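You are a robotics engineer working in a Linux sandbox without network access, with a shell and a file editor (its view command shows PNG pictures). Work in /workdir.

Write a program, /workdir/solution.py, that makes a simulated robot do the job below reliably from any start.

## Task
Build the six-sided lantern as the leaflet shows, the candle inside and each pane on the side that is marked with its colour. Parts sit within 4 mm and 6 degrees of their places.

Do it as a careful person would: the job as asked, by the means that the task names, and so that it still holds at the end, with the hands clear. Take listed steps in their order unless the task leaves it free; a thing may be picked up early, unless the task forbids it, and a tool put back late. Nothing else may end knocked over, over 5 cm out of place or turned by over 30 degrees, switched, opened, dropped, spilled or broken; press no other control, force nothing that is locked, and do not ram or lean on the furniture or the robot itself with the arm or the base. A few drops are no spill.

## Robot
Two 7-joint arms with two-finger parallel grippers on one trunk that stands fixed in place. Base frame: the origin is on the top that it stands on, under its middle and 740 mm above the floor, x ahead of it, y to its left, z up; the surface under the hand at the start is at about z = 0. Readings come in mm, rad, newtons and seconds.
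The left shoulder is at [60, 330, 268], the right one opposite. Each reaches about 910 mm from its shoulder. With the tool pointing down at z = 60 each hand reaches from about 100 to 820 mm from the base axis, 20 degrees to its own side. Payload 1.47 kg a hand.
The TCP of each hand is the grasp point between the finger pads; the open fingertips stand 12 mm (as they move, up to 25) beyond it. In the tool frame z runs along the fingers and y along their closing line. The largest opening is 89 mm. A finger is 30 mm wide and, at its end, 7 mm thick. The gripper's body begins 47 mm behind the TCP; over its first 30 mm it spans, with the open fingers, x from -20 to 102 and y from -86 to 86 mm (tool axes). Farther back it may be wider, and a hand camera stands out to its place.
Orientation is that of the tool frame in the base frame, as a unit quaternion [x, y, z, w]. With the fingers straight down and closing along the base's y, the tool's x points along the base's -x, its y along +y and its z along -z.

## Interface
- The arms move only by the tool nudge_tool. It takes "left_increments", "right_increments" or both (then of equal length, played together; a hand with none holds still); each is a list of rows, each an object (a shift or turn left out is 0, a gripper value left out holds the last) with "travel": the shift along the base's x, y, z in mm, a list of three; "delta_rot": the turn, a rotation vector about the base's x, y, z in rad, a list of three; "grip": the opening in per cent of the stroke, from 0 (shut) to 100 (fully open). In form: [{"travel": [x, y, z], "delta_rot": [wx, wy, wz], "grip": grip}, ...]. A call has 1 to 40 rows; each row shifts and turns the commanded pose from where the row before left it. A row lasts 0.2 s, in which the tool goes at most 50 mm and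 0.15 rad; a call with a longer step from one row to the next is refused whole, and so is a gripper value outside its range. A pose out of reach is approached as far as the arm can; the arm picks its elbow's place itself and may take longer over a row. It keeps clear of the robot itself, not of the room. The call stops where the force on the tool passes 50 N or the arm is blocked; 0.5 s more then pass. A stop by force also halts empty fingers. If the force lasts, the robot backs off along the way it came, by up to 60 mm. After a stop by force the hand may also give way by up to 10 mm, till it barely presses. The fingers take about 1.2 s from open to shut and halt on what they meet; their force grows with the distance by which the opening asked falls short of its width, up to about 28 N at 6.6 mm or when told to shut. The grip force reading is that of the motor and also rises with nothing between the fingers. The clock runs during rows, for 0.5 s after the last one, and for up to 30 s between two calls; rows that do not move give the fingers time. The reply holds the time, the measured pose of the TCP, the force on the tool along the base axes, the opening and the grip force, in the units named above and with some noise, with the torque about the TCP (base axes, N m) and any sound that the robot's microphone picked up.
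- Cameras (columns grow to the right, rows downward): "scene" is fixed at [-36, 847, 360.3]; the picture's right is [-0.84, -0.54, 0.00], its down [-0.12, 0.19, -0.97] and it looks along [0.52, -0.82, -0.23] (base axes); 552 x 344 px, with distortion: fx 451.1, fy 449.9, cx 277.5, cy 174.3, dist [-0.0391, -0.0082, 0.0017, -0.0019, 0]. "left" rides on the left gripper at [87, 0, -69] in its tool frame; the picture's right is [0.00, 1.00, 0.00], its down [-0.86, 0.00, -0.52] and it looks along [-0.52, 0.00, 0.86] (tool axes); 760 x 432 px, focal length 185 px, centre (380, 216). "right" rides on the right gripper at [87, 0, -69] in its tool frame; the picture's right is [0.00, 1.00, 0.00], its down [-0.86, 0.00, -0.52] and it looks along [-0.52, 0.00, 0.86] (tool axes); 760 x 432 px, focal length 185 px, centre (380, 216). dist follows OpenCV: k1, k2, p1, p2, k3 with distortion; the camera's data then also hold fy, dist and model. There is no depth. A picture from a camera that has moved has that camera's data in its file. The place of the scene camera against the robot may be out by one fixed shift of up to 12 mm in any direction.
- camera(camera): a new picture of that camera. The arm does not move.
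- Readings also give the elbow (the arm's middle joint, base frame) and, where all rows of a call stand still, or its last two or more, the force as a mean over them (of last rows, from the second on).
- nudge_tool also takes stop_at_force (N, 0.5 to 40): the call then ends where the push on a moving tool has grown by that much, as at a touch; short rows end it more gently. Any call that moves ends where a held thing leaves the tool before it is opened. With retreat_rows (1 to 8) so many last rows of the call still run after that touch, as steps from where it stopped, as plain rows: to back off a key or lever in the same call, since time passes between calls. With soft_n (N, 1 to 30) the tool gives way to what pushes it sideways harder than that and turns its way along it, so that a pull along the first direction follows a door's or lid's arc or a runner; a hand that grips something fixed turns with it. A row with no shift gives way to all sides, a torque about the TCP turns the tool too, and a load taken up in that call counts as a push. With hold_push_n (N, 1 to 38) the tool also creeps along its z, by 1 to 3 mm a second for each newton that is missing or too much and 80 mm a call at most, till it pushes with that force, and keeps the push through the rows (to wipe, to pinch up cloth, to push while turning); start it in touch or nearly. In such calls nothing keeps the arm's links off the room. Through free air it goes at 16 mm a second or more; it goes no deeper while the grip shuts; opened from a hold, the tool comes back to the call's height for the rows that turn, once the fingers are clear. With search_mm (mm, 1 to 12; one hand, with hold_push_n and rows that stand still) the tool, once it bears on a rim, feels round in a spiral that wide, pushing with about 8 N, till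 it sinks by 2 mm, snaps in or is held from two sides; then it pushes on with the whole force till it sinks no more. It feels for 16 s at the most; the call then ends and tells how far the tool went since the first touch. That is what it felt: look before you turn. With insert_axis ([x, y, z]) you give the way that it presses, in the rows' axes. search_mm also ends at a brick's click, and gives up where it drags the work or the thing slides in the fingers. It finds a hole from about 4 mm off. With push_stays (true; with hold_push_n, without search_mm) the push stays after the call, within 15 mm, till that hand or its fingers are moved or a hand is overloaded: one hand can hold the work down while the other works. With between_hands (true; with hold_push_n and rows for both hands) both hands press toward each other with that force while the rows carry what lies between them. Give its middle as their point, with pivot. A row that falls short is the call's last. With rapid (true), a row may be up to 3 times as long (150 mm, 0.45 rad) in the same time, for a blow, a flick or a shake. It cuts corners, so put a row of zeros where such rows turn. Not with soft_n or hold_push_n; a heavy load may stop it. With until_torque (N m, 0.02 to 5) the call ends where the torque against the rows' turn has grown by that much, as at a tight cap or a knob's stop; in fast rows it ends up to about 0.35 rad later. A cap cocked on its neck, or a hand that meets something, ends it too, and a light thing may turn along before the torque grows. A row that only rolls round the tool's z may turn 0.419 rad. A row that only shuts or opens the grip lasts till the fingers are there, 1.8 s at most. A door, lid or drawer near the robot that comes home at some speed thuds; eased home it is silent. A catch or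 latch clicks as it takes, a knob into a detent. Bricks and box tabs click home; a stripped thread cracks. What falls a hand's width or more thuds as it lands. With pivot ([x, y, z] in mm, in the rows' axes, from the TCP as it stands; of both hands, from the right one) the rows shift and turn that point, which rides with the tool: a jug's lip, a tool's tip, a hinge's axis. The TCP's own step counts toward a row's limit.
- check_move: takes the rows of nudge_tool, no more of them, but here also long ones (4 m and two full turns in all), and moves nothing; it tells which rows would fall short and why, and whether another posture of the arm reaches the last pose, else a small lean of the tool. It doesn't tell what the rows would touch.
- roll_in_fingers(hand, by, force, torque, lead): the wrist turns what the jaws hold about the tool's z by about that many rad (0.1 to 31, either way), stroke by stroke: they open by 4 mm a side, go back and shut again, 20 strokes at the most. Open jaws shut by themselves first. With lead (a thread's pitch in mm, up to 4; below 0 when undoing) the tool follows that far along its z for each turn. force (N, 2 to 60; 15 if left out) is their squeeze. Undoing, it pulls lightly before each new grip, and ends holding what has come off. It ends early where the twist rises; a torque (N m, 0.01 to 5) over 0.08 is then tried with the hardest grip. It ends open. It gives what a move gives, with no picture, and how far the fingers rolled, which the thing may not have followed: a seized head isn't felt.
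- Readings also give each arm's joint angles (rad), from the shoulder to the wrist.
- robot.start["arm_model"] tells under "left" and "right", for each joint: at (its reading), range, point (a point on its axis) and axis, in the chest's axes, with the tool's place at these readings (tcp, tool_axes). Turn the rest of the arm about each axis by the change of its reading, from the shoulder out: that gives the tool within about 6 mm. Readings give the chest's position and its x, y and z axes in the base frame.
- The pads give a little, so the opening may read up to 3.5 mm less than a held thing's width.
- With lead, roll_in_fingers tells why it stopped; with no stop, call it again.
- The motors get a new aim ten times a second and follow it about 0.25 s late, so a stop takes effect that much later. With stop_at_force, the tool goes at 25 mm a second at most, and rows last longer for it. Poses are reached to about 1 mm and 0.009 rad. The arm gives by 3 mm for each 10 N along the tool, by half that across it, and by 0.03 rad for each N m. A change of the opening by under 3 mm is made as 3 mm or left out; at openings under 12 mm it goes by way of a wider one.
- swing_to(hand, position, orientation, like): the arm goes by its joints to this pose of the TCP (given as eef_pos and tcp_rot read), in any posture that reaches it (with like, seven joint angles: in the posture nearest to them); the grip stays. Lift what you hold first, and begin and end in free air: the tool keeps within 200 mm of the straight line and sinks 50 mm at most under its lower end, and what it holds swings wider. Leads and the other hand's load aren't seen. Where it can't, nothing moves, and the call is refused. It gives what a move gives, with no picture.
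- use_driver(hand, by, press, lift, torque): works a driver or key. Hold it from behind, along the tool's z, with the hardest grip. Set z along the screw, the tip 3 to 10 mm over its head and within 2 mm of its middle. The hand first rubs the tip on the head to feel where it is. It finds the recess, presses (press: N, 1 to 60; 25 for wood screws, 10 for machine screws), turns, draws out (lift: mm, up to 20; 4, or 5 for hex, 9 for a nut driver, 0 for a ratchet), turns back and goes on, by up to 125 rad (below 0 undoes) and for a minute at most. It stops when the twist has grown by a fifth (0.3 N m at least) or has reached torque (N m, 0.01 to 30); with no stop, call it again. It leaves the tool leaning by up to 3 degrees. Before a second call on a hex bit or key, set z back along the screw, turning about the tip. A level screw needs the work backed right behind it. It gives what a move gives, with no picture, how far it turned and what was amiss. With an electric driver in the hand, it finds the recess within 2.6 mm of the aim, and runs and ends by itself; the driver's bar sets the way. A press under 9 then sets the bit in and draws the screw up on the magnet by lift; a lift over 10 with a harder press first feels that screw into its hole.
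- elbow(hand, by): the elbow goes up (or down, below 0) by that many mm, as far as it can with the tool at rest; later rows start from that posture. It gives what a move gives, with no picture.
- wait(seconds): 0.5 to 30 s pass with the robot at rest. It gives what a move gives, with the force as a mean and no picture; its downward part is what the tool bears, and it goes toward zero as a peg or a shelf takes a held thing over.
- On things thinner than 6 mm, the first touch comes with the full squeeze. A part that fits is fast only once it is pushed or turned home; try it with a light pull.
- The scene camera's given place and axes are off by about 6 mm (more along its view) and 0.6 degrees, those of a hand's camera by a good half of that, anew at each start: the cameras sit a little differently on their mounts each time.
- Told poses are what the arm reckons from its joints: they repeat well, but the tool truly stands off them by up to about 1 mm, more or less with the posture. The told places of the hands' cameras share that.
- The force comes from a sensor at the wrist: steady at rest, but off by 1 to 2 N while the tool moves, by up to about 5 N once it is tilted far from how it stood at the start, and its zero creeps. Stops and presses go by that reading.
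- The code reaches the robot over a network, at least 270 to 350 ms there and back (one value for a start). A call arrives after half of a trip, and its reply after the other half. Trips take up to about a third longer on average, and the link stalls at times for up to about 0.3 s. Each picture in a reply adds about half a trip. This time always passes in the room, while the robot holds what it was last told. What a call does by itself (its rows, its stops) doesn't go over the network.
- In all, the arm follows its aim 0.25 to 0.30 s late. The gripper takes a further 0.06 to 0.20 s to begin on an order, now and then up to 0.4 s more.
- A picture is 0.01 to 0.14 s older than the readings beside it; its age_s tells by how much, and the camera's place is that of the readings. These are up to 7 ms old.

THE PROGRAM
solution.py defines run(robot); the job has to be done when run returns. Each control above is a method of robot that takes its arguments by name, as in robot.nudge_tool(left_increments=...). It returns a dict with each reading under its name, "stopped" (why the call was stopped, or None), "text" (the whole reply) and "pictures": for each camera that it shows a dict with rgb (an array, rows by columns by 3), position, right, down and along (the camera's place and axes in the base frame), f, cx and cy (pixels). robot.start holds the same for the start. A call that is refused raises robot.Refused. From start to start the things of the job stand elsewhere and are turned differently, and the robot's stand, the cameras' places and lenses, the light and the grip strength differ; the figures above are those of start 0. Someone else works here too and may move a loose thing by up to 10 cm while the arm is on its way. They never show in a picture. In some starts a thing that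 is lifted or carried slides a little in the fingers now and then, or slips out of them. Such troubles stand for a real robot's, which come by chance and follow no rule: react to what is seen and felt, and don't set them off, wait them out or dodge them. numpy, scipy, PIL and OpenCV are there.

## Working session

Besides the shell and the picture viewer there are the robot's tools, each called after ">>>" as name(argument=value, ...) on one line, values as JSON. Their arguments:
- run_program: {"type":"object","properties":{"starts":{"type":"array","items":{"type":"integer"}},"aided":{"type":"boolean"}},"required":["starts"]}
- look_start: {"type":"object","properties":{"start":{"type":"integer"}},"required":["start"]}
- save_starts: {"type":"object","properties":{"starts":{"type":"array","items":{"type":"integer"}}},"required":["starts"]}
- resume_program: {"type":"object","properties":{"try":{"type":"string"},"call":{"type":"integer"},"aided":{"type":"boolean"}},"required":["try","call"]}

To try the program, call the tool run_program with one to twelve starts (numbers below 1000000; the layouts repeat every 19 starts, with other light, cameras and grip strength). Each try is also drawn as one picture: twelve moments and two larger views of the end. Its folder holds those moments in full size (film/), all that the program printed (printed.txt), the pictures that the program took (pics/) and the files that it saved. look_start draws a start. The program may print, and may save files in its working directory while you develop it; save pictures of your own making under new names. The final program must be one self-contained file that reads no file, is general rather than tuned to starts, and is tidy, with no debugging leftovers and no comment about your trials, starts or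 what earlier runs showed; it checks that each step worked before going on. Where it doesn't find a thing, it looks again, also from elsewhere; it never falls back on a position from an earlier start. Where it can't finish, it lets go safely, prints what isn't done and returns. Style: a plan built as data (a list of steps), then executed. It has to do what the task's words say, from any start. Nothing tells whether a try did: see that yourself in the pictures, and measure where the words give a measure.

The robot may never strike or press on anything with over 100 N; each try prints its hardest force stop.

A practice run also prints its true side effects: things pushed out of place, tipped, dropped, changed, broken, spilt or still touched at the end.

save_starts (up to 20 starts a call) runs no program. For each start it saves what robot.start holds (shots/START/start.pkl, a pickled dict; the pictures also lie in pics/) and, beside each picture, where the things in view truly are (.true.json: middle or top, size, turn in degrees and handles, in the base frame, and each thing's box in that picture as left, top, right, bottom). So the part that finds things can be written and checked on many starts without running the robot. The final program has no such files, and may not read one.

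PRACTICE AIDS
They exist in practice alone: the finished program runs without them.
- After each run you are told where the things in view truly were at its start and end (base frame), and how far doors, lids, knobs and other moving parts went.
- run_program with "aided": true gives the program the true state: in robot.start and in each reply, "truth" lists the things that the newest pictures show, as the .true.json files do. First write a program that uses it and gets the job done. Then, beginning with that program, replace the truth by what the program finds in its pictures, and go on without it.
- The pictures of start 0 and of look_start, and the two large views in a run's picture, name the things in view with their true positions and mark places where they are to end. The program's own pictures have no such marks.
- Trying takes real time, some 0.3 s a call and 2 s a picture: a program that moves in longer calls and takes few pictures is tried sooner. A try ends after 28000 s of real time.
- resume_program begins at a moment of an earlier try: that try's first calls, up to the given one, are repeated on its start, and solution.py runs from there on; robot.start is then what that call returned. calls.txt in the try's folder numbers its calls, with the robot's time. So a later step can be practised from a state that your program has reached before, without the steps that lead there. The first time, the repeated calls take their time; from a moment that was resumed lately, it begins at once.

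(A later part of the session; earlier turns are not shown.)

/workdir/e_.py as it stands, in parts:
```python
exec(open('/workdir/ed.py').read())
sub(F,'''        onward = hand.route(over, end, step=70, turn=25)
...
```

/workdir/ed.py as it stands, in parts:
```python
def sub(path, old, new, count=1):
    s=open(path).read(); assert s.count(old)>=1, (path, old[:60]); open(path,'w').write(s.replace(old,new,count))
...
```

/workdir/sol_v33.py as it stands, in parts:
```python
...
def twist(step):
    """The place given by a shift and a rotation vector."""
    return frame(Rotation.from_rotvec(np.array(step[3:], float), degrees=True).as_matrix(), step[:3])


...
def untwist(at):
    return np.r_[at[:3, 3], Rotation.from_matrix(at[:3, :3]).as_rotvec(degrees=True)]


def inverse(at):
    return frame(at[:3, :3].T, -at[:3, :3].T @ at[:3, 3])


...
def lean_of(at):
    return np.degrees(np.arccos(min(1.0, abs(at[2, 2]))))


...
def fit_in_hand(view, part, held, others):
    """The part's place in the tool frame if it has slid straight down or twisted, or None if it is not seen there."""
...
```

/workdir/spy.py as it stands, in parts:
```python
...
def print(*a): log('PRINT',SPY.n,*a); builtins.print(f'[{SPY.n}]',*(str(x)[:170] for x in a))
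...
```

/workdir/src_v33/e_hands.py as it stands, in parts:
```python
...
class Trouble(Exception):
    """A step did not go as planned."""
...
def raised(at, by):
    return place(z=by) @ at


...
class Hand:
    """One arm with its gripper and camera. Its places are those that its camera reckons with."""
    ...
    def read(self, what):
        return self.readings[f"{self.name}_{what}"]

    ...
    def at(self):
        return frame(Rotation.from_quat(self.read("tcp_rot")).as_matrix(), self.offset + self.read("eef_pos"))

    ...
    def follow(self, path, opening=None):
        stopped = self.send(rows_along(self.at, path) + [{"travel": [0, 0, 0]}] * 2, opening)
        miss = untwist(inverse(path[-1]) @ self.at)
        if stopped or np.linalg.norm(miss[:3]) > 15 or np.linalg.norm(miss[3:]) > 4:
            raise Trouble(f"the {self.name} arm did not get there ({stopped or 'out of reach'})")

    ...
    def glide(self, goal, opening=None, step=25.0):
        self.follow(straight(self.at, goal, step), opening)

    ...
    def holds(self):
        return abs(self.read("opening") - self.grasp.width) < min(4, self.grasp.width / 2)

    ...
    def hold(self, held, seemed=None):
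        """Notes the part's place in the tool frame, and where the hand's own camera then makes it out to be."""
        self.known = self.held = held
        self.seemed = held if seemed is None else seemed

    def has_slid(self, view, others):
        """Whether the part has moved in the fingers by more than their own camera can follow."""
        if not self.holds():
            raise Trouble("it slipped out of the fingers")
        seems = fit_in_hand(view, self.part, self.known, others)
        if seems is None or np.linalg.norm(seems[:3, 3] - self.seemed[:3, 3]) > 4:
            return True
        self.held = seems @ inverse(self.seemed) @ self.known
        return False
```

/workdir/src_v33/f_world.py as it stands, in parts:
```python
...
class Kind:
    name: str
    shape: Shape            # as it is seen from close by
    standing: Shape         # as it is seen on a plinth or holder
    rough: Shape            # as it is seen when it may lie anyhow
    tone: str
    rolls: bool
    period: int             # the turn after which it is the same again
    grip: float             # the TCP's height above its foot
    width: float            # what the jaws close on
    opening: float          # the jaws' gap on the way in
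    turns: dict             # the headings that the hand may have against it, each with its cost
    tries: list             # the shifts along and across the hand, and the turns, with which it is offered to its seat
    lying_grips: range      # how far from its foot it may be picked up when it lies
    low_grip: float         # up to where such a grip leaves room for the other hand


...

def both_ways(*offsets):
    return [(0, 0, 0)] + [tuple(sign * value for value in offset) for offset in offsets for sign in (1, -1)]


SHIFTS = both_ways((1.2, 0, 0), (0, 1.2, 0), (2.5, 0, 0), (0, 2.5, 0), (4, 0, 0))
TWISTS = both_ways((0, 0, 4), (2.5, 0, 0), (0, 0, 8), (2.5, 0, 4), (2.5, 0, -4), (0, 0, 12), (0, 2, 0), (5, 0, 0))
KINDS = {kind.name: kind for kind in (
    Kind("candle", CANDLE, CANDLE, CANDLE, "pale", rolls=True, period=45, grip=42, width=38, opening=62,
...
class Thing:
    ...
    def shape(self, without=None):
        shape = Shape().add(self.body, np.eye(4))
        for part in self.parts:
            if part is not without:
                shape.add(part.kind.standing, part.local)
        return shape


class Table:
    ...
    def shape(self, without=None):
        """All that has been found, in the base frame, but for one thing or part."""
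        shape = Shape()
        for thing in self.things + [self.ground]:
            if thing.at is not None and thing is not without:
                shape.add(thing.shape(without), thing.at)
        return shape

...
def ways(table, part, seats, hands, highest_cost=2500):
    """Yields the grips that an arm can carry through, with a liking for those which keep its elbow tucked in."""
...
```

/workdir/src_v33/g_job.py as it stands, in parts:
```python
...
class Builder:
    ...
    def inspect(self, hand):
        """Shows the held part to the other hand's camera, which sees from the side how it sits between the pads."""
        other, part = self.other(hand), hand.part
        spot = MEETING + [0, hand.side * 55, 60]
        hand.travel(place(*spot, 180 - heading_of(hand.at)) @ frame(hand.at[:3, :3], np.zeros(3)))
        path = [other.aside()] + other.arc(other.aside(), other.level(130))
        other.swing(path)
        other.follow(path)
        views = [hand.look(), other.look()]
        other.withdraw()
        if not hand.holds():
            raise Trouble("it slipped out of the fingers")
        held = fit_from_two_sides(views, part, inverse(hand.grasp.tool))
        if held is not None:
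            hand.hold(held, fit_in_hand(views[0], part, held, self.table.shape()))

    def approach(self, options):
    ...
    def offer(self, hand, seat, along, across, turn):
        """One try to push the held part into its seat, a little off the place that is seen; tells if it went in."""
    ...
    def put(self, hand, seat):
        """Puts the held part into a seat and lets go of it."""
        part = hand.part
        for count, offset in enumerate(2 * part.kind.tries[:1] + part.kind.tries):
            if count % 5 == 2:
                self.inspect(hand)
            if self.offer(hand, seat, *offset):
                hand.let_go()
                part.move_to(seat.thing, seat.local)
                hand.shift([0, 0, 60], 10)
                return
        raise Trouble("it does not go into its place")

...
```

```bash
cd /workdir && for f in runs/0{2,3,4,5}*/log.txt; do grep -A7 "TWO SIDES" $f | grep "TWO SIDES\|in hand\|short\|JAM" | cut -c1-120 | sed "s|^|$(echo $f | cut -c6-17) |"; done | grep -v "pane" | tail -70; grep -l "" runs/04[3-9]*/printed.txt runs/05*/printed.txt | wc -l; ls -d runs/*start93
```

```text
036_start50/ [4828 10281s]   in hand [ 0.  0.  0. -0.  0.  0.] s0.87
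036_start50/ [4830 10287s]   in hand [-0.  -0.  -0.5 -0.   0.   0. ] s0.86
036_start50/ [4834 10293s]   in hand [ 0.   0.1 -0.5 -0.1  0.   0. ] s0.89
036_start50/ [4836 10299s]   short 11.1 miss [  0.1   1.2 -11.1   0.3  -0.1  -1.1]
036_start50/ [4885 10392s]   in hand [-0. -0. -1. -0.  0.  0.] s0.83
036_start50/ [4887 10397s]   in hand [-0.  -0.1 -1.  -0.1  0.   0. ] s0.96
036_start50/ [4891 10404s]   in hand [-0.  -0.2 -1.5 -0.2  0.   0. ] s0.82
036_start50/ [4895 10412s]   short 15.4 miss [  0.2   0.1 -15.4  -0.1   0.1  -0. ]
036_start53/ PRINT 81 TWO SIDES candle s0.39 [ 0.4 -1.5  0.6 -0.9 -1.9  0.2] [419.  45. 284.] err [ 1.5 -1.8  1.5] lean 2.2/0 yaw 10/
036_start53/ [101 229s]   in hand [-0.1 -0.1  0.1  0.1  0.   0. ] s0.72
036_start53/ PRINT 202 TWO SIDES post s0.48 [ 2.2 -2.2 -0.8 -1.9 -1.9  0. ] [419. -52. 254.] err [-0.2 -0.6 -0.7] lean 2.7/2 yaw -46/
036_start53/ [223 480s]   in hand [ 0.5  0.6  0.4  0.2 -0.1  2.6] s0.90
036_start53/ [429 904s]   in hand [-0.  -0.2  1.  -0.2  0.   0. ] s0.82
036_start53/ [576 1214s]   in hand [0.  0.2 1.5 0.2 0.  0. ] s0.80
036_start53/ [615 1297s]   in hand [-0.  -0.  -0.5 -0.   0.   0. ] s0.97
036_start53/ [617 1301s]   in hand [-0.  -0.1 -1.  -0.   0.   0. ] s0.90
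036_start53/ [621 1307s]   in hand [-0. -0. -1. -0.  0.  0.] s0.93
036_start53/ [629 1328s]   short 0.0 miss [-0.9  0.4 -0.   0.2  0.4 -0.2]
036_start54/ PRINT 207 TWO SIDES post s0.49 [ 0.8  0.1 -0.7 -0.2 -0.1  0. ] [419. -57. 256.] err [-1.1 -0.4 -0.5] lean 0.3/0 yaw -148
036_start54/ [226 517s]   in hand [ 0.4 -0.7  1.4 -0.4 -0.2  0.9] s0.91
036_start54/ PRINT 413 TWO SIDES post s0.41 [ 0.2  0.7 -1.  -0.3 -0.4 -0. ] [420. -58. 256.] err [-0.4 -0.7 -1.5] lean 0.7/0 yaw 140/
036_start54/ [432 972s]   in hand [ 0.2 -1.1 -0.2 -0.5 -0.   0.8] s0.92
036_start54/ [520 1153s]   in hand [-0.   0.1  1.  -0.1  0.   0. ] s0.96
036_start54/ [738 1586s]   in hand [ 0. -0.  0. -0.  0. -0.] s0.87
036_start55/ PRINT 135 TWO SIDES post s0.46 [ 0.6  1.4 -0.3  0.2 -0.   0. ] [420. -56. 256.] err [ 0.4 -0.1 -0.4] lean 0.5/0 yaw 44/-
036_start55/ [155 322s]   in hand [-0.4  1.8  0.8  0.9  0.4  0.8] s0.87
036_start55/ PRINT 279 TWO SIDES post s0.39 [ 1.1  0.4  0.  -0.3  0.1  0. ] [420. -56. 300.] err [ 0.7  0.8 -0.3] lean 0.2/0 yaw 56/-
036_start55/ [296 642s]   in hand [0.2 0.2 0.8 0.  0.1 1.7] s0.93
036_start55/ [603 1267s]   in hand [-0. -0.  1.  0.  0. -0.] s0.64
036_start55/ [639 1346s]   in hand [ 0.   0.  -0.5 -0.   0.   0. ] s0.96
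036_start55/ [641 1350s]   in hand [-0.  -0.  -0.5 -0.   0.   0. ] s0.80
036_start55/ [645 1355s]   in hand [ 0.   0.1 -0.5  0.1 -0.  -0. ] s0.90
036_start55/ [651 1373s]   short 0.6 miss [-0.1 -0.8 -0.6 -0.2 -0.1  0.2]
036_start55/ [821 1819s]   in hand [-0.   0.2  0.5  0.2  0.  -0. ] s0.59
036_start56/ PRINT 173 TWO SIDES post s0.42 [-1.   1.   0.7 -0.2  0.  -0. ] [420.  55. 301.] err [ 0.9 -0.6 -0.1] lean 0.3/0 yaw 147/
036_start56/ [194 450s]   in hand [ 0.1  0.3 -0.3 -0.  -0.2  0.4] s0.92
036_start56/ PRINT 347 TWO SIDES post s0.41 [ 0.9 -0.9  1.8 -1.9 -1.8 -0. ] [420. -56. 257.] err [1.  0.4 1.5] lean 2.6/3 yaw -47/-79
036_start56/ [365 817s]   in hand [ 0.3 -0.1 -0.3 -0.  -0.   0.3] s0.90
036_start56/ [562 1218s]   in hand [ 0.  0.  1. -0.  0.  0.] s0.91
039_start65/ PRINT 100 TWO SIDES post s0.42 [-0.1 -3.2  0.8 -2.8  0.3  0. ] [421.  55. 266.] err [-0.2 -1.3  0.5] lean 1.3/1 yaw -90/
039_start65/ [100 204s]   in hand [ 0.5 -1.7  0.3 -0.9 -0.3 -1.9] s0.90
039_start65/ [102 208s]   in hand [ 0.5 -1.8  0.3 -0.9 -0.4 -2.1] s0.90
039_start65/ [106 214s]   in hand [ 0.4 -0.4  0.1 -0.1 -0.2 -1.8] s0.92
039_start65/ PRINT 112 JAM post 11.5
039_start65/ [112 226s]   short 11.5 miss [ -1.8  -0.  -11.5   0.2   0.2   0.2]
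039_start65/ PRINT 229 TWO SIDES post s0.40 [-5.6 -3.  -4.3 -1.2  1.7  0. ] [423.  54. 260.] err [-0.3 -1.  -0.2] lean 1.9/2 yaw 150/
039_start65/ [229 459s]   in hand [ 1.   0.6  0.6  0.3 -0.5  1.3] s0.93
039_start65/ [231 465s]   in hand [ 1.   0.5  0.6  0.3 -0.5  0.9] s0.92
039_start65/ [235 471s]   in hand [ 0.4  0.1  0.5  0.1 -0.1  0.3] s0.94
039_start65/ [237 479s]   short 0.5 miss [ 0.3 -0.8 -0.6  0.   0.   0.4]
039_start65/ [300 597s]   in hand [ 0.  -0.  -0.5 -0.  -0.  -0. ] s0.96
039_start65/ [302 600s]   in hand [ 0.  -0.3 -1.  -0.1 -0.  -0. ] s0.95
039_start65/ [306 606s]   in hand [ 0. -0.  0.  0.  0.  0.] s0.79
039_start65/ [314 627s]   short 0.5 miss [ 0.4 -0.4 -0.5  0.1 -0.3  0. ]
039_start65/ [441 877s]   in hand [  0.   -0.1 -17.5   0.    0.    0. ] s0.90
039_start65/ [443 882s]   in hand [ 0.  -0.4 -1.5 -0.2 -0.  -0. ] s0.90
039_start65/ [450 899s]   in hand [  0.   -0.1 -18.    0.    0.    0. ] s0.89
039_start65/ [452 903s]   in hand [ 0.  -0.3 -1.  -0.2 -0.  -0. ] s0.84
039_start65/ [456 909s]   in hand [ 0.  -0.1 -1.  -0.2 -0.  -0. ] s0.89
039_start65/ [459 923s]   short 0.3 miss [ 0.  -0.6 -0.3  0.3 -0.1 -0.1]
039_start70/ PRINT 232 TWO SIDES post s0.46 [ 0.3  0.6 -1.2  0.6 -0.1  0. ] [420. -57. 255.] err [0.1 0.4 0.7] lean 0.5/0 yaw -32/-90
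051_start93/ PRINT 134 TWO SIDES post s0.37 [ -0.5   1.4 -24.7   0.1   0.3   0. ] [421.  55. 240.] err [ 1.1 -0.8  0.5] lean 0.6/1 ya
051_start93/ [134 266s]   in hand [ 0.2 -1.2  1.3 -0.5 -0.  -0.7] s0.85
051_start93/ [136 272s]   in hand [ 0.2 -0.8  0.9 -0.2  0.   0.6] s0.84
051_start93/ [140 279s]   in hand [ 0.1 -0.4  0.9 -0.1  0.1  1.7] s0.78
051_start93/ [147 293s]   short 0.1 miss [ 0.7  0.6 -0.1  0.2  0.1 -0.5]
054_start106 [375 750s]   in hand [ 0.   0.  -0.5  0.  -0.  -0. ] s0.93
054_start106 [377 758s]   in hand [-0.  -0.1 -1.5 -0.1  0.   0. ] s0.91
054_start106 [381 763s]   in hand [-0.  -0.1 -1.5 -0.1  0.   0. ] s0.78
054_start106 [389 784s]   short 0.7 miss [-0.1  0.7 -0.7 -0.1 -0.1  0.1]
32
runs/042_start93
runs/051_start93
```

```bash
cd /workdir && cat > e12.py <<'EOF'
exec(open('/workdir/ed.py').read())
sub('src/e_hands.py','''        """Notes the part's place in the tool frame, and where the hand's own camera then makes it out to be."""
        self.known = self.held = held
        self.seemed = held if seemed is None else seemed
''','''        """Notes the part's place in the tool frame and, after an inspection, where the hand's own camera put it."""
        self.known = self.held = held
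        self.seemed = seemed
''')
sub('src/e_hands.py','''        """Whether the part has moved in the fingers by more than their own camera can follow."""
        if not self.holds():
            raise Trouble("it slipped out of the fingers")
        seems = fit_in_hand(view, self.part, self.known, others)
        if seems is None or np.linalg.norm(seems[:3, 3] - self.seemed[:3, 3]) > 4:
            return True
        self.held = seems @ inverse(self.seemed) @ self.known
        return False
''','''        """Whether the part has moved in the fingers by more than their own camera can follow.

        That camera is a poor judge along the tool's x, so there it leaves alone what an inspection has shown.
        """
        if not self.holds():
            raise Trouble("it slipped out of the fingers")
        seems, inspected = fit_in_hand(view, self.part, self.known, others), self.seemed is not None
        expected = [self.known, self.seemed] if inspected else [self.known]
        if seems is None or min(np.linalg.norm(seems[:3, 3] - at[:3, 3]) for at in expected) > 4:
            return True
        change = untwist(seems @ inverse(self.known))
        self.held = twist(change * [0, 1, 1, 1, 0, 1] if inspected else change) @ self.known
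        return False
''')
sub('src/g_job.py','''            hand.hold(held, fit_in_hand(views[0], part, held, self.table.shape()))
''','''            seemed = fit_in_hand(views[0], part, held, self.table.shape())
            hand.hold(held, held if seemed is None else seemed)
''')
sub('src/g_job.py','''        for count, offset in enumerate(2 * part.kind.tries[:1] + part.kind.tries):
            if count % 5 == 2:
                self.inspect(hand)
            if self.offer(hand, seat, *offset):
''','''        for count, offsets in enumerate(part.kind.tries):
            if count:
                self.inspect(hand)
            if any(self.offer(hand, seat, *offset) for offset in offsets):
''')
sub('src/f_world.py','''def both_ways(*offsets):
    return [(0, 0, 0)] + [tuple(sign * value for value in offset) for offset in offsets for sign in (1, -1)]


SHIFTS = both_ways((1.2, 0, 0), (0, 1.2, 0), (2.5, 0, 0), (0, 2.5, 0), (4, 0, 0))
TWISTS = both_ways((0, 0, 4), (2.5, 0, 0), (0, 0, 8), (2.5, 0, 4), (2.5, 0, -4), (0, 0, 12), (0, 2, 0), (5, 0, 0))
''','''def in_rounds(*offsets):
    """Rounds of tries. Each begins at the place that is seen; the later ones go on with two offsets, both ways."""
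    both_ways = [tuple(sign * value for value in offset) for offset in offsets for sign in (1, -1)]
    return [2 * [(0, 0, 0)]] + [[(0, 0, 0)] + both_ways[k:k + 4] for k in range(0, len(both_ways), 4)]


SHIFTS = in_rounds((1.2, 0, 0), (0, 1.2, 0), (2.5, 0, 0), (0, 2.5, 0), (4, 0, 0))
TWISTS = in_rounds((2.5, 0, 0), (0, 0, 4), (0, 0, 8), (0, 2, 0), (2.5, 0, 4), (2.5, 0, -4), (0, 0, 12), (5, 0, 0))
''')
sub('src/f_world.py','''    tries: list             # the shifts along and across the hand, and the turns, with which it is offered to its seat
''','''    tries: list             # rounds of shifts along and across the hand, and turns, with which it is offered to a seat
''')
sub('src/g_job.py','''        """Puts the held part into a seat and lets go of it."""
''','''        """Puts the held part into a seat and lets go of it. Between the rounds of tries it is inspected."""
''')
EOF
python3 e12.py; cat > swivel.py <<'EOF'

# ======== development faults: parts are gripped swivelled and too high, unknown to the program
close0,hold0=Hand.close_on,Hand.hold; FAULT={}
def close_on(h,goal,out,grasp):
    rng=FAULT.setdefault('rng',np.random.default_rng(int(abs(SPY.start['left_eef_pos'][0])*10)))
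    if grasp.across or lean_of(goal)>5 or goal[2,3]>200: return close0(h,goal,out,grasp)
    big=grasp.width<19
    a=rng.uniform(1.5,9 if big else 4)*rng.choice([-1,1]); dz=rng.uniform(0,6)
    print('SWIVEL %.1f slide %.1f'%(a,dz)); FAULT['on']=True
    goal=raised(goal,dz)@twist([0,0,0,0,a,0])
    h.glide(raised(goal,40))
    return close0(h,goal,out,grasp)
def hold(h,held,seemed=None):
    if FAULT.pop('on',False): held=inverse(h.grasp.tool)
    hold0(h,held,seemed)
Hand.close_on,Hand.hold=close_on,hold
EOF
./mk.sh spy.py swivel.py; awk 'length>120' src/*.py; sed -n 20,40p sol_v33.py
```

```text
2085 solution.py

def place(x=0.0, y=0.0, z=0.0, yaw=0.0):
    return twist([x, y, z, 0, 0, yaw])


def twist(step):
    """The place given by a shift and a rotation vector."""
    return frame(Rotation.from_rotvec(np.array(step[3:], float), degrees=True).as_matrix(), step[:3])


def frame(axes, origin):
    out = np.eye(4)
    out[:3, :3], out[:3, 3] = axes, origin
    return out


def untwist(at):
    return np.r_[at[:3, 3], Rotation.from_matrix(at[:3, :3]).as_rotvec(degrees=True)]


def inverse(at):
```

>>> run_program(starts=[106,105,109], aided=true)

```text
start 106: the program ran to its end; ended at 2808 s after 1334 calls; force stops 0; side effects: none; picture: runs/057_start106/film.png
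truly, at the start (base frame, mm): lantern plinth middle [206.0, -37.0, 11.0], turned 73.0 degrees; lantern post middle [289.0, 243.0, 70.0], turned -82.0 degrees; lantern post middle [297.0, 188.0, 70.0], turned -82.0 degrees; lantern post middle [305.0, 134.0, 70.0], turned -82.0 degrees; lantern post middle [348.0, 252.0, 70.0], turned -82.0 degrees; lantern post middle [356.0, 197.0, 70.0], turned -82.0 degrees; lantern post middle [364.0, 143.0, 70.0], turned -82.0 degrees; orange pane middle [269.0, -251.0, 62.0], turned -76.0 degrees; green pane middle [323.0, -238.0, 62.0], turned -76.0 degrees; blue pane middle [290.0, -332.0, 62.0], turned -76.0 degrees; orange pane middle [397.0, -305.0, 62.0], turned -76.0 degrees; green pane middle [373.0, -225.0, 62.0], turned -76.0 degrees; blue pane middle [343.0, -319.0, 62.0], turned -76.0 degrees; flameless votive middle [405.0, 43.0, 34.0], turned -82.0 degrees; lantern roof middle [535.0, 220.0, 51.0], turned 3.0 degrees; leaflet middle [580.0, -199.0, 133.0], turned -95.0 degrees
truly, at the end (base frame, mm): lantern plinth middle [206.0, -37.0, 11.0], turned 73.0 degrees; lantern post middle [265.0, -23.0, 70.0], turned 13.0 degrees; lantern post middle [188.0, -94.0, 70.0], turned -106.0 degrees; lantern post middle [247.0, -81.0, 70.0], turned -47.0 degrees; orange pane middle [218.0, -87.0, 76.0], turned -167.0 degrees; green pane middle [256.0, -51.0, 76.0], turned -106.0 degrees; lantern roof middle [207.0, -36.0, 173.0], turned -47.0 degrees; leaflet middle [589.0, -207.0, 133.0], turned -97.0 degrees; pane holder middle [331.0, -279.0, 12.0], turned -76.0 degrees; post holder middle [326.0, 193.0, 11.0], turned -82.0 degrees
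5 -1.5  1.6] lean 4.3/6 yaw -150/-147
[849] SWIVEL -5.5 slide 0.6
[861] JAM pane 106.4
[870] JAM pane 107.2
[872] stopped follow<travel<inspect<put<fetch stopped in row 21 (right hand): the held thing left the tool; the comm [417.3, -54.1, 310.0]
[872] SOUND ['heard: thud']
[872] blue pane: the right arm did not get there (stopped in row 21 (right hand): the held thing left the tool; the commanded pose is now the measured one)
[887] FOUND ('table', '[475.   9.   2.] err [1.7 0.3 0. ] lean 90.0/90 yaw 173/172') 
[890] WAY move left cost 651 lean 20
[898] blue pane: the fingers did not get hold of it
[914] FOUND ('table', '[473.   9.   2.] err [ 0.3 -0.1  0. ] lean 90.0/90 yaw -8/172') 
[916] WAY move right cost 651 lean 20
[926] blue pane: the fingers did not get hold of it
[943] FOUND ('table', '[473.   9.   2.] err [ 0.3 -0.2  0.1] lean 89.9/90 yaw -8/172') 
[946] SHOVE left [466. -79.  30.] [434.  42.  30.]
[967] FOUND ('table', '[473.   9.   2.] err [ 0.4 -0.1  0. ] lean 90.0/90 yaw -8/172') 
[970] WAY pass left cost 300 lean 0
[980] blue pane: the fingers did not get hold of it
[996] FOUND ('table', '[465.  10.   2.] err [ 0.6 -1.   0. ] lean 90.0/90 yaw -8/172') 
[998] WAY pass right cost 405 lean 0
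[1018] TWO SIDES pane s0.37 [   0.4   -0.5  107.2 -179.     1.2    0.4] [420.  62. 293.] err [ 2.5 -0.9  0.4] lean 0.9/0 yaw 0/-180
[1020] WAY seat left cost 0 lean 1
[1057] SWIVEL 4.0 slide 2.3
[1075] JAM pane 110.1
[1084] JAM pane 110.2
[1092] TWO SIDES pane s0.44 [-8.7 -0.7 -0.6  0.2  4.5  1.4] [415. -56. 274.] err [ 0.9 -0.5  0.7] lean 4.6/4 yaw 1/180
[1117] SWIVEL -6.9 slide 1.5
[1138] TWO SIDES pane s0.39 [ 9.5 -0.5  0.5  0.  -7.3  1. ] [424. -55. 274.] err [ 0.8 -0.8  1.5] lean 7.1/7 yaw 1/-179
[1162] SWIVEL -8.6 slide 4.5
[1180] TWO SIDES pane s0.44 [-13.8   0.6  -2.   -0.1   9.    1.5] [425. -55. 272.] err [ 0.9 -1.   1. ] lean 8.8/9 yaw -178/0
[1202] SWIVEL -7.6 slide 3.3
[1219] TWO SIDES pane s0.45 [12.  -0.5 -2.3  0.1 -7.9  1.4] [424. -56. 272.] err [ 1.2 -0.7  0.9] lean 7.6/7 yaw 2/-180
[1245] SWIVEL 6.7 slide 5.4
[1263] TWO SIDES pane s0.39 [12.2  0.8 -3.4 -0.1 -6.8  1.6] [414. -55. 270.] err [ 1.4 -0.5  1.4] lean 6.9/7 yaw -178/0
[1272] TWO SIDES pane s0.38 [12.3  0.8 -3.5 -0.1 -6.9  1.4] [419. -55. 270.] err [ 0.6 -1.3  1. ] lean 0.1/0 yaw -178/0
[1299] SWIVEL -3.5 slide 0.8
[1315] TWO SIDES roof s0.26 [ 7.7 -2.  -0.5 -0.1 -3.9 -0.4] [425.  54. 265.] err [ 2.5 -1.5  0.5] lean 3.7/3 yaw 14/15
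[1333] The lantern is built.
time 2807.7 cpu 272

start 105: the program ran to its end; ended at 1242 s after 591 calls; force stops 0; side effects: none; picture: runs/057_start105/film.png
truly, at the start (base frame, mm): lantern plinth middle [368.0, 31.0, 11.0], turned -42.0 degrees; lantern post middle [194.0, 331.0, 70.0], turned -104.0 degrees; lantern post middle [180.0, 277.0, 70.0], turned -104.0 degrees; lantern post middle [167.0, 224.0, 70.0], turned -104.0 degrees; lantern post middle [252.0, 316.0, 70.0], turned -104.0 degrees; lantern post middle [238.0, 263.0, 70.0], turned -104.0 degrees; lantern post middle [225.0, 209.0, 70.0], turned -104.0 degrees; orange pane middle [242.0, -158.0, 62.0], turned -84.0 degrees; green pane middle [297.0, -153.0, 62.0], turned -84.0 degrees; blue pane middle [250.0, -242.0, 62.0], turned -84.0 degrees; orange pane middle [360.0, -231.0, 62.0], turned -84.0 degrees; green pane middle [348.0, -148.0, 62.0], turned -84.0 degrees; blue pane middle [305.0, -236.0, 62.0], turned -84.0 degrees; flameless votive middle [214.0, -41.0, 34.0], turned 155.0 degrees; lantern roof middle [415.0, 375.0, 51.0], turned -116.0 degrees; pane holder middle [299.0, -195.0, 12.0], turned -84.0 degrees
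truly, at the end (base frame, mm): lantern plinth middle [368.0, 31.0, 11.0], turned -42.0 degrees; lantern post middle [323.0, 71.0, 70.0], turned 138.0 degrees; lantern post middle [311.0, 12.0, 70.0], turned -162.0 degrees; lantern post middle [356.0, -27.0, 70.0], turned -102.0 degrees; lantern post middle [425.0, 50.0, 70.0], turned 18.0 degrees; lantern post middle [412.0, -9.0, 70.0], turned -42.0 degrees; orange pane middle [317.0, 41.0, 76.0], turned -101.0 degrees; green pane middle [334.0, -8.0, 76.0], turned -41.0 degrees; blue pane middle [384.0, -18.0, 76.0], turned -163.0 degrees; orange pane middle [419.0, 20.0, 76.0], turned -102.0 degrees; lantern roof middle [368.0, 30.0, 173.0], turned -162.0 degrees; pane holder middle [299.0, -195.0, 12.0], turned -84.0 degrees; leaflet middle [625.0, -124.0, 133.0], turned -90.0 degrees; post holder middle [209.0, 270.0, 11.0], turned -104.0 degrees
[37] SWIVEL -3.9 slide 3.8
[53] TWO SIDES candle s0.33 [ 0.8  3.9 -2.2  8.4 -2.6 -0. ] [419. -54. 299.] err [-3.2 -0.   1.5] lean 8.8/4 yaw -75/81
[166] SWIVEL 1.7 slide 2.9
[182] TWO SIDES post s0.23 [ 2.7 -2.1 -1.1  0.1 -0.2  0. ] [416.  56. 263.] err [-2.   0.9  2.1] lean 0.3/2 yaw -151/-150
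[203] SWIVEL -3.8 slide 4.3
[221] TWO SIDES post s0.31 [-5.1 -3.5 -9.2 -1.6  3.  -0. ] [423.  54. 256.] err [-1.1  1.4 -4.8] lean 3.5/4 yaw 150/150
[244] SWIVEL -8.5 slide 5.1
[263] TWO SIDES post s0.34 [16.2  9.6 -1.6  5.3 -9.7 -0. ] [427.  55. 262.] err [-1.9  1.4  1.1] lean 11.3/9 yaw -31/-30
[284] SWIVEL -2.3 slide 1.9
[300] JAM pane 109.2
[310] JAM pane 12.7
[311] JAM pane 11.8
[319] TWO SIDES pane s0.41 [ 4.5  0.4 -2.6 -0.1 -2.4 -0.4] [422. -54. 271.] err [-0.1  0.3 -0.1] lean 2.6/3 yaw -0/-180
[344] SWIVEL -4.1 slide 5.0
[363] TWO SIDES pane s0.41 [ 8.2  0.6 -4.8 -0.2 -4.1 -1.1] [424. -54. 270.] err [-0.4 -0.5 -0.4] lean 3.9/4 yaw -1/180
[389] SWIVEL -5.4 slide 3.6
[408] TWO SIDES pane s0.40 [ 8.9  0.7 -4.  -0.1 -5.  -1. ] [424. -54. 270.] err [-0.7 -0.2 -1.1] lean 5.1/5 yaw -1/180
[430] SWIVEL -8.0 slide 2.6
[445] TWO SIDES pane s0.40 [12.9  0.1 -2.8 -0.3 -7.9 -0.2] [426. -54. 271.] err [-0.2  0.1 -0.6] lean 7.8/8 yaw -0/180
[471] SWIVEL -3.3 slide 6.0
[486] TWO SIDES pane s0.38 [ 6.4  0.6 -6.4 -0.2 -3.2 -1. ] [423. -54. 268.] err [-0.8 -0.  -0.2] lean 3.1/3 yaw -1/-180
[511] SWIVEL -4.3 slide 4.5
[530] TWO SIDES pane s0.38 [ 8.   0.8 -5.1 -0.1 -4.7 -1.1] [423. -53. 268.] err [-0.6 -0.1 -0.7] lean 4.9/5 yaw -1/-180
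[555] SWIVEL 3.6 slide 4.9
[573] TWO SIDES roof s0.23 [-5.5  0.4 -3.6  0.7  3.2 -0.3] [418.  54. 262.] err [-0.6  0.1  0.5] lean 1.5/1 yaw -0/-120
[591] The lantern is built.
time 1242.2 cpu 61

start 109: the program ran to its end; ended at 1417 s after 677 calls; force stops 0; side effects: none; picture: runs/057_start109/film.png
truly, at the start (base frame, mm): lantern plinth middle [260.0, -1.0, 11.0], turned 85.0 degrees; lantern post middle [280.0, 283.0, 70.0], turned -112.0 degrees; lantern post middle [259.0, 232.0, 70.0], turned -112.0 degrees; lantern post middle [239.0, 181.0, 70.0], turned -112.0 degrees; lantern post middle [336.0, 260.0, 70.0], turned -112.0 degrees; lantern post middle [315.0, 209.0, 70.0], turned -112.0 degrees; lantern post middle [294.0, 158.0, 70.0], turned -112.0 degrees; orange pane middle [279.0, -224.0, 62.0], turned -68.0 degrees; green pane middle [331.0, -203.0, 62.0], turned -68.0 degrees; blue pane middle [310.0, -302.0, 62.0], turned -68.0 degrees; orange pane middle [413.0, -261.0, 62.0], turned -68.0 degrees; green pane middle [378.0, -184.0, 62.0], turned -68.0 degrees; blue pane middle [362.0, -281.0, 62.0], turned -68.0 degrees; flameless votive middle [427.0, -94.0, 34.0], turned 175.0 degrees; lantern roof middle [532.0, 325.0, 51.0], turned 134.0 degrees; leaflet middle [582.0, -48.0, 133.0], turned -88.0 degrees
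truly, at the end (base frame, mm): lantern plinth middle [260.0, -1.0, 11.0], turned 85.0 degrees; lantern post middle [205.0, -26.0, 70.0], turned -153.0 degrees; lantern post middle [210.0, 34.0, 70.0], turned 146.0 degrees; lantern post middle [255.0, -60.0, 70.0], turned -95.0 degrees; lantern post middle [314.0, 25.0, 70.0], turned 27.0 degrees; lantern post middle [265.0, 59.0, 70.0], turned 85.0 degrees; lantern post middle [309.0, -35.0, 70.0], turned -35.0 degrees; orange pane middle [283.0, -47.0, 76.0], turned -155.0 degrees; green pane middle [312.0, -5.0, 76.0], turned -94.0 degrees; blue pane middle [289.0, 42.0, 76.0], turned 145.0 degrees; orange pane middle [238.0, 47.0, 76.0], turned 25.0 degrees; green pane middle [208.0, 4.0, 76.0], turned -95.0 degrees; lantern roof middle [259.0, -1.0, 173.0], turned 86.0 degrees; pane holder middle [344.0, -243.0, 12.0], turned -68.0 degrees; post holder middle [287.0, 220.0, 11.0], turned -112.0 degrees; leaflet middle [582.0, -48.0, 133.0], turned -88.0 degrees
[38] SWIVEL -3.3 slide 4.0
[56] JAM candle 13.1
[70] TWO SIDES candle s0.24 [ 2.7  2.6 -1.9  3.5 -2.6  0. ] [421. -55. 301.] err [0.7 0.9 1.7] lean 4.0/3 yaw -45/130
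[90] SWIVEL -3.0 slide 2.1
[105] TWO SIDES post s0.23 [-5.   2.4 -0.9  1.4  2.2 -0. ] [421.  54. 263.] err [1.  0.5 1.4] lean 2.2/3 yaw -150/-151
[127] SWIVEL -2.6 slide 4.5
[146] TWO SIDES post s0.28 [-0.7  5.9 -3.5  2.8  0.   0. ] [421.  53. 261.] err [0.9 0.8 0.2] lean 2.8/3 yaw -90/-90
[166] SWIVEL -4.8 slide 4.6
[185] TWO SIDES post s0.31 [-0.7  9.3 -3.7  4.9  0.1  0. ] [424.  56. 261.] err [ 0.2 -0.   1.1] lean 4.6/4 yaw -90/-90
[204] SWIVEL 3.5 slide 1.7
[218] TWO SIDES post s0.24 [ 5.9 -4.1 -1.  -1.8 -3.1  0. ] [412.  54. 264.] err [0.4 0.8 0.5] lean 3.7/4 yaw -150/-150
[240] SWIVEL -4.1 slide 5.9
[254] TWO SIDES post s0.33 [-8.5 -4.2 -3.2 -2.2  4.9 -0. ] [419.  52. 262.] err [ 0.1 -0.2  2.3] lean 5.3/4 yaw 150/149
[278] SWIVEL -2.3 slide 5.5
[298] TWO SIDES post s0.26 [-4.1 -2.1 -4.  -0.9  2.4 -0. ] [416.  55. 261.] err [1.2 0.1 1. ] lean 2.4/2 yaw 150/150
[324] SWIVEL 4.4 slide 6.0
[341] JAM pane 110.0
[353] JAM pane 109.8
[361] TWO SIDES pane s0.30 [ 7.2  0.7 -4.6 -0.1 -4.7  1.3] [416. -56. 270.] err [1.2 1.2 0.6] lean 5.3/5 yaw -179/0
[387] SWIVEL -2.6 slide 1.9
[403] JAM pane 108.0
[415] JAM pane 108.3
[423] TWO SIDES pane s0.35 [ 5.1 -0.6 -1.8 -0.  -2.8  1.1] [423. -55. 271.] err [1.6 1.3 0.5] lean 3.1/3 yaw 1/-180
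[445] SWIVEL 2.2 slide 0.9
[459] JAM pane 109.7
[472] JAM pane 109.3
[480] TWO SIDES pane s0.41 [-3.7 -0.   0.6  0.1  2.6 -0. ] [418. -55. 274.] err [1.2 1.7 1.1] lean 2.9/3 yaw -0/180
[503] SWIVEL 6.3 slide 5.0
[518] JAM pane 111.0
[528] JAM pane 110.2
[536] TWO SIDES pane s0.35 [10.7  0.1 -3.4  0.1 -6.3 -0.3] [415. -55. 270.] err [0.9 1.1 0.7] lean 7.0/7 yaw 180/0
[559] SWIVEL -8.7 slide 4.2
[574] TWO SIDES pane s0.38 [13.8 -0.5 -3.3  0.1 -8.6  1.4] [425. -56. 270.] err [1.2 0.9 1. ] lean 8.5/9 yaw 2/-180
[600] SWIVEL -6.2 slide 4.4
[618] TWO SIDES pane s0.31 [-10.2   0.4  -3.   -0.1   6.1   1. ] [425. -56. 271.] err [0.8 1.4 0.8] lean 6.0/6 yaw -179/0
[645] SWIVEL -3.7 slide 2.5
[659] TWO SIDES roof s0.34 [ 6.8 -1.2 -1.9 -0.5 -4.2 -0.1] [422.  53. 264.] err [0.5 0.2 0.3] lean 4.2/4 yaw 15/135
[677] The lantern is built.
time 1417.2 cpu 73
```

```bash
cd /workdir && grep "PRINT" runs/057_start106/log.txt | cut -c7-170 | head -75; echo; awk '/^\[(5[0-9]|[6-9][0-9]|1[0-6][0-9]) |PRINT/' runs/057_start105/log.txt | grep -v track | head -30 | cut -c1-150
```

```text
36 SWIVEL -3.2 slide 3.0
55 TWO SIDES candle s0.28 [ 2.6 -3.1 -1.7 -5.9 -6.7  0. ] [418.  54. 300.] err [-2.5 -0.7  0.5] lean 8.8/3 yaw 45/-37
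74 SWIVEL 1.7 slide 1.6
89 TWO SIDES post s0.18 [  2.1  -0.8 -24.6  -1.   -1.4  -0. ] [420.  54. 240.] err [ 1.9 -1.7  2.3] lean 1.5/1 yaw -150/-152
113 SWIVEL 5.9 slide 2.5
128 TWO SIDES post s0.24 [-8.9 -0.7  0.3  0.   6.  -0. ] [417.  55. 265.] err [ 2.1 -1.5  2.7] lean 6.1/6 yaw -0/0
129 stopped follow<travel<offer<put<fetch stopped in row 7 (left hand): the held thing left the tool; the comman [309.5, -44.5, 289.0]
129 SOUND ['heard: thud']
129 post: the left arm did not get there (stopped in row 7 (left hand): the held thing left the tool; the commanded pose is now the measured one)
145 FOUND ('table', '[410. -73.   9.] err [ 1.1  0.2 -0.2] lean 90.0/90 yaw 28/28') 
147 WAY pass right cost 300 lean 0
158 post: the right arm cannot swing there (it found no way there; nothing moved)
176 FOUND ('table', '[407. -81.   9.] err [2.3 1.2 0. ] lean 90.0/90 yaw -36/155') 
178 WAY pass right cost 300 lean 0
198 TWO SIDES post s0.32 [-0.7 -0.4 -2.  -0.2  0.9  0. ] [420.  58. 254.] err [ 2.1 -0.1 -1. ] lean 1.2/0 yaw 90/92
200 WAY seat left cost 0 lean 1
206 WAY seat left cost 0 lean 1
210 WAY seat left cost 40 lean 10
243 SWIVEL 2.2 slide 1.8
259 TWO SIDES post s0.27 [ 2.   0.1 -0.2 -0.9 -2.1  0. ] [420.  54. 265.] err [ 2.1 -1.2  1.9] lean 2.5/3 yaw -150/-150
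282 SWIVEL 6.9 slide 2.7
296 TWO SIDES post s0.26 [ 1.1 -9.7 -0.9 -5.8 -0.3  0. ] [416.  55. 263.] err [ 2.  -1.4  1.5] lean 5.9/7 yaw -90/-84
308 JAM post 16.4
320 JAM post 15.7
328 TWO SIDES post s0.25 [  1.1 -10.8  -1.   -6.4  -0.3   0. ] [421.  54. 263.] err [ 2.3 -1.   0.9] lean 0.6/1 yaw -90/-83
339 JAM post 18.9
352 JAM post 20.4
366 TWO SIDES post s0.22 [  0.9 -12.6  -2.9  -7.5  -0.2   0. ] [421.  54. 262.] err [ 1.7 -1.7  1.6] lean 1.5/2 yaw -90/-80
378 JAM post 13.7
386 JAM post 16.2
395 JAM post 15.9
403 TWO SIDES post s0.22 [  0.8 -15.6  -2.6  -9.3  -0.2   0. ] [422.  56. 260.] err [ 1.9 -1.1  1.5] lean 1.6/3 yaw -90/-80
411 JAM post 15.8
423 JAM post 16.4
436 JAM post 15.4
445 JAM post 15.0
455 TWO SIDES post s0.30 [  0.9 -19.9  -2.3 -12.1  -0.2   0. ] [421.  55. 261.] err [ 2.6 -0.8  2. ] lean 2.9/4 yaw -90/-80
467 JAM post 16.1
475 TWO SIDES post s0.29 [  0.9 -20.7  -2.6 -12.5  -0.3   0. ] [425.  55. 262.] err [ 1.5 -1.6  1.6] lean 0.9/2 yaw -90/-79
487 JAM post 15.6
500 JAM post 17.0
512 JAM post 12.6
525 JAM post 15.6
534 JAM post 13.8
542 TWO SIDES post s0.31 [  1.  -20.8  -1.8 -12.9  -0.3   0. ] [424.  55. 261.] err [ 2.  -1.3  1.5] lean 1.1/2 yaw -90/-79
552 JAM post 18.8
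564 JAM post 18.8
577 JAM post 19.3
588 JAM post 16.5
601 JAM post 13.9
602 post: it does not go into its place
610 JAM post 15.9
620 TWO SIDES post s0.30 [  0.9 -25.   -3.  -15.2  -0.3   0. ] [423.  55. 259.] err [ 2.3 -1.1  2.1] lean 2.3/3 yaw -89/-79
632 JAM post 15.9
640 TWO SIDES post s0.31 [  0.9 -26.   -3.1 -15.7  -0.3   0. ] [424.  56. 258.] err [ 2.4 -1.4  1.2] lean 1.1/2 yaw -90/-79
650 JAM post 12.8
652 stopped follow<travel<offer<put<free_hands stopped in row 5 (left hand): the held thing left the tool; the comman [299.5, 131.4, 234.8]
660 FOUND ('post holder', '[304. 132.  70.] err [-1.2 -1.6 -0. ] lean 0.0/0 yaw -82/-79') 
668 SWIVEL -1.6 slide 4.6
682 TWO SIDES post s0.23 [-3.8  2.7 -3.6  0.7  1.4 -0. ] [423.  55. 261.] err [ 1.9 -1.   1.4] lean 1.2/1 yaw -150/-150
703 SWIVEL -8.8 slide 0.6
718 TWO SIDES post s0.31 [ 1.2 18.9  0.7  8.9 -0.3 -0. ] [429.  55. 266.] err [ 2.4 -0.8  0.6] lean 9.0/9 yaw -90/-82
728 JAM post 16.8
737 JAM post 15.7
745 TWO SIDES post s0.30 [ 0.6 18.9  2.1  9.5  0.   0. ] [422.  55. 265.] err [ 1.8 -0.7  1.1] lean 0.7/0 yaw -90/-81
754 JAM post 15.5
762 JAM post 15.4
773 JAM post 12.4
784 JAM post 15.2
809 SWIVEL -6.1 slide 0.4
824 TWO SIDES post s0.25 [-9.6  5.3  2.1  1.7  4.  -0. ] [426.  55. 267.] err [ 2.5 -1.5  1.6] lean 4.3/6 yaw -150/-147
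849 SWIVEL -5.5 slide 0.6
861 JAM pane 106.4
870 JAM pane 107.2
872 stopped follow<travel<inspect<put<fetch stopped in row 21 (right hand): the held thing left the tool; the comm [417.3, -54.1, 310.0]

PRINT 37 SWIVEL -3.9 slide 3.8
PRINT 53 TWO SIDES candle s0.33 [ 0.8  3.9 -2.2  8.4 -2.6 -0. ] [419. -54. 299.] err [-3.2 -0.   1.5] lean 8.8/4 yaw -75/81
[53 118s]   in hand [-0.   0.   0.1 -0.   0.  -0. ] s0.78
[55 124s]   in hand [ 0.   0.1  0.1 -0.  -0.   0. ] s0.75
[59 131s]   in hand [ 0.1  0.2  0.3  0.1  0.  -0. ] s0.74
[64 143s]   short 2.9 miss [-0.1 -0.3 -2.9 -0.2 -0.2  0.2]
[68 150s]   locate candle [-0.3 -0.   0.7 -0.3 -0.4  0. ] s0.98 n53
[72 157s] POST left turn -90 lean 20 r 130 wrist 8 -20 cost 100
[82 173s]   close True opening 17.9 miss [ 0.1  0.4 -0.9  0.2  0.   0.1] force [0.2, -0.5, 0.4]
[86 182s]   in hand [-0.5 -0.8  1.  -0.6 -0.2 -0.4] s0.89
[90 189s]   in hand [-0.4 -0.1  1.  -0.2 -0.2 -0.4] s0.94
[92 196s]   short 1.4 miss [ 0.1 -0.  -1.6 -0.1 -0.2 -0.1]
[96 203s]   locate post [ 0.4  0.1 -0.2  0.3  0.1  0.2] s0.89 n189
[99 208s] POST left turn -60 lean 20 r 134 wrist 15 -58 cost 60
[111 227s]   close True opening 17.7 miss [ 0.3  0.2 -0.1 -0.   0.1  0.3] force [0.1, -0.3, 0.0]
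[115 237s]   in hand [ 0.6 -1.3  1.3 -0.6 -0.9 -0.7] s0.89
[119 244s]   in hand [-0.4  0.2  1.2  0.2 -0.3 -0.8] s0.92
[121 250s]   short 0.9 miss [ 0.2 -0.7 -1.  -0.1 -0.1  0.2]
[125 257s]   locate post [ 0.8 -0.  -1.   0.1  0.4 -0.1] s0.97 n216
[128 262s] POST left turn -90 lean 10 r 149 wrist 30 38 cost 65
[140 281s]   close True opening 17.9 miss [-0.3  0.5 -0.6 -0.  -0.2  0.2] force [-0.1, -0.2, 0.1]
[144 290s]   in hand [-0.5 -0.2  0.9 -0.1 -0.2  0.1] s0.92
[148 296s]   in hand [-0.5  0.1  0.9 -0.  -0.1  0.3] s0.88
[154 310s]   short 0.7 miss [ 1.1  0.6 -0.9  0.2 -0.5 -0. ]
[158 316s]   locate post [-0.1 -0.1  0.7 -0.3  0.2 -0.2] s0.84 n135
[161 322s] POST left turn -30 lean 0 r 190 wrist 66 -95 cost 0
PRINT 166 SWIVEL 1.7 slide 2.9
PRINT 182 TWO SIDES post s0.23 [ 2.7 -2.1 -1.1  0.1 -0.2  0. ] [416.  56. 263.] err [-2.   0.9  2.1] lean 0.3/2 yaw -151/-150
PRINT 203 SWIVEL -3.8 slide 4.3
PRINT 221 TWO SIDES post s0.31 [-5.1 -3.5 -9.2 -1.6  3.  -0. ] [423.  54. 256.] err [-1.1  1.4 -4.8] lean 3.5/4 yaw 150/150
```

```bash
cd /workdir && awk -F'[][ ]' '($2>=280 && $2<=400 || $2>=700 && $2<=800) && /^\[/' runs/057_start106/log.txt | grep -v track | cut -c1-120; grep -n "^TENON\|^DECK\|^POST_LENGTH" solution.py; sed -n 1,30p t67.py
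```

```text
[285 623s]   close True opening 18.0 miss [-0.1  0.   0.  -0.4 -0.1  0.1] force [0.2, 0.7, 0.7]
[289 632s]   in hand [-0.2 -4.8 -3.  -2.6  0.2  1. ] s0.52
[296 650s]   in hand [-1.5 -3.   0.6 -1.5  0.4  2.6] s0.66
[298 657s]   in hand [-1.4 -2.8  1.3 -1.5  0.1  2.2] s0.57
[302 663s]   in hand [-1.2 -2.   1.2 -1.  -0.1  1.6] s0.60
[308 674s]   short 16.4 miss [  1.5   0.9 -16.3   0.4  -0.1  -0.2]
[311 678s]   in hand [-1.3 -3.6  1.7 -1.9 -0.   2.1] s0.57
[315 684s]   in hand [-1.2 -3.   0.2 -1.6  0.   2.6] s0.56
[320 694s]   short 15.7 miss [  1.6   0.5 -15.6   0.4   0.2   0.3]
[328 713s]   in hand [-1.4 -2.9  0.9 -1.5  0.3  2.9] s0.55
[330 720s]   in hand [-1.3 -1.1  2.2 -0.5 -0.1  3.1] s0.53
[334 726s]   in hand [-1.1 -0.3  1.5 -0.  -0.3  3.4] s0.53
[339 735s]   short 18.9 miss [  3.3   1.1 -18.7   0.2  -0.3  -0.3]
[342 739s]   in hand [-1.6 -2.   2.4 -0.9 -0.   1.9] s0.55
[346 746s]   in hand [-1.4 -0.1  2.6  0.  -0.1  2.3] s0.52
[352 756s]   short 20.4 miss [  3.5   0.6 -20.2   0.1  -0.3   0.2]
[355 760s]   in hand [-1.4 -4.2 -0.5 -2.4 -0.   3.3] s0.54
[359 766s]   in hand [-1.1 -0.  -9.9 -0.1 -0.3  2.4] s0.47
[366 784s]   in hand [-1.2 -2.7  0.9 -1.4 -0.   3.4] s0.56
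[368 791s]   in hand [-1.2 -2.2  1.3 -1.1 -0.2  3.3] s0.58
[372 797s]   in hand [-1.  -1.3  0.8 -0.6 -0.2  3.8] s0.58
[378 808s]   short 13.7 miss [  2.8   0.3 -13.5  -0.1  -0.1  -0.2]
[381 812s]   in hand [-1.1 -3.5  1.1 -1.9 -0.1  3.6] s0.56
[385 819s]   in hand [-0.9 -2.4  1.1 -1.1 -0.3  3.6] s0.53
[386 822s]   short 16.2 miss [  3.5   0.8 -15.9   0.2   0.1   0. ]
[389 826s]   in hand [-1.3 -4.   1.2 -2.  -0.2  1.9] s0.58
[393 833s]   in hand [-1.  -3.8  0.2 -2.  -0.2  3.3] s0.56
[395 838s]   short 15.9 miss [  2.7   0.7 -15.7   0.4   0.    0. ]
[707 1430s]   close True opening 18.0 miss [-0.1 -0.1  0.1  0.2 -0.1 -0.1] force [0.0, 0.7, 0.1]
[711 1439s]   in hand [ -0.7   0.8 -34.5   0.4  -0.    8.6] s0.48
[718 1456s]   in hand [-1.8 -3.2  2.5 -1.9  0.6  5.4] s0.64
[720 1462s]   in hand [-1.5 -2.5  2.4 -1.5  0.4  4.7] s0.64
[724 1469s]   in hand [-1.9 -2.3  2.5 -1.5  0.7  5.3] s0.64
[728 1477s]   short 16.8 miss [ -3.1   0.6 -16.5   0.4  -0.2  -0.1]
[731 1481s]   in hand [-2.   0.4  2.2  0.   0.7  5.4] s0.63
[735 1488s]   in hand [-2.  -1.6  2.4 -1.   0.7  5.3] s0.64
[737 1493s]   short 15.7 miss [ -2.6   0.9 -15.5   0.5   0.3  -0.1]
[745 1512s]   in hand [-1.9 -2.9  0.8 -1.6  0.7  5. ] s0.62
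[747 1518s]   in hand [-1.5 -2.9  0.6 -1.6  0.6  4.8] s0.64
[751 1524s]   in hand [-1.7 -0.2  0.5 -0.1  0.3  2.8] s0.61
[754 1531s]   short 15.5 miss [ -3.    0.9 -15.2   0.3  -0.   -0. ]
[757 1535s]   in hand [-1.6 -2.9  0.7 -1.6  0.6  5.2] s0.64
[761 1541s]   in hand [-1.9  1.5  0.5  0.6  0.7  5.1] s0.64
[762 1545s]   short 15.4 miss [ -2.7   0.7 -15.1   0.4   0.    0.2]
[765 1549s]   in hand [-1.8  0.2  0.5 -0.   0.6  4.9] s0.57
[769 1555s]   in hand [-1.9  2.1  0.4  1.   0.6  4.9] s0.56
[773 1563s]   short 12.4 miss [ -2.2   0.6 -12.2   0.5   0.1  -0.2]
[776 1567s]   in hand [-1.6 -2.9  0.7 -1.6  0.7  5.4] s0.65
[780 1574s]   in hand [-1.9 -0.3  0.5 -0.2  0.7  5.3] s0.60
[784 1582s]   short 15.2 miss [ -2.4   0.8 -15.    0.3   0.2  -0.4]
[787 1586s]   in hand [-2.   0.2  0.6  0.   0.9  6.3] s0.64
[791 1593s]   in hand [-1.8  0.   0.6  0.   0.7  5.2] s0.64
[797 1605s]   short 2.0 miss [-0.2  1.2 -2.   0.8 -0.1  0.2]
164:DECK = 22.0                 # top of the plinth and of the post holder
166:POST_LENGTH, TENON = 124.0, 14.0
exec(open('dev.py').read())
S=[]
for d in sorted(glob.glob('/workdir/runs/0[2-4]*_start*')):
    F=sorted(glob.glob(d+'/p*.pkl'),key=lambda f:int(os.path.basename(f)[1:-4]))
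    R=[]
    for f in F:
        r=pickle.load(open(f,'rb')); R.append((f,r['tag'],r['hand'],r.get('state'),r.get('truth')))
    k=0
    while k<len(R):
        f,tag,hand,st,tr=R[k]
        if st and st.get('part') is not None and (tag.startswith('inspect') or tag.startswith('pass_over')):
            n=2 if tag.startswith('inspect') else 4
            grp=R[k:k+n]
            if len(grp)==n and all(g[1]==tag and g[2]!=hand for g in grp[1:]):
                j=k
                while j>0 and not any(w in R[j-1][1] for w in('close_in','take')) : j-=1
                taken=next(x[3]['as_taken'] for x in R[j:k+1] if x[3]['part']==st['part'] and x[2]==hand)
                S.append(dict(files=[g[0] for g in grp],taken=taken,known=st['as_taken'],part=st['parts'][st['part']][:2],truth=[t for g in grp for t in g[4] or []]))
                k+=n-1
        k+=1
pickle.dump(S,open('twosides.pkl','wb'))
from collections import Counter
print(len(S),Counter((s['part'][0],len(s['files']),bool(s['truth'])) for s in S))
```

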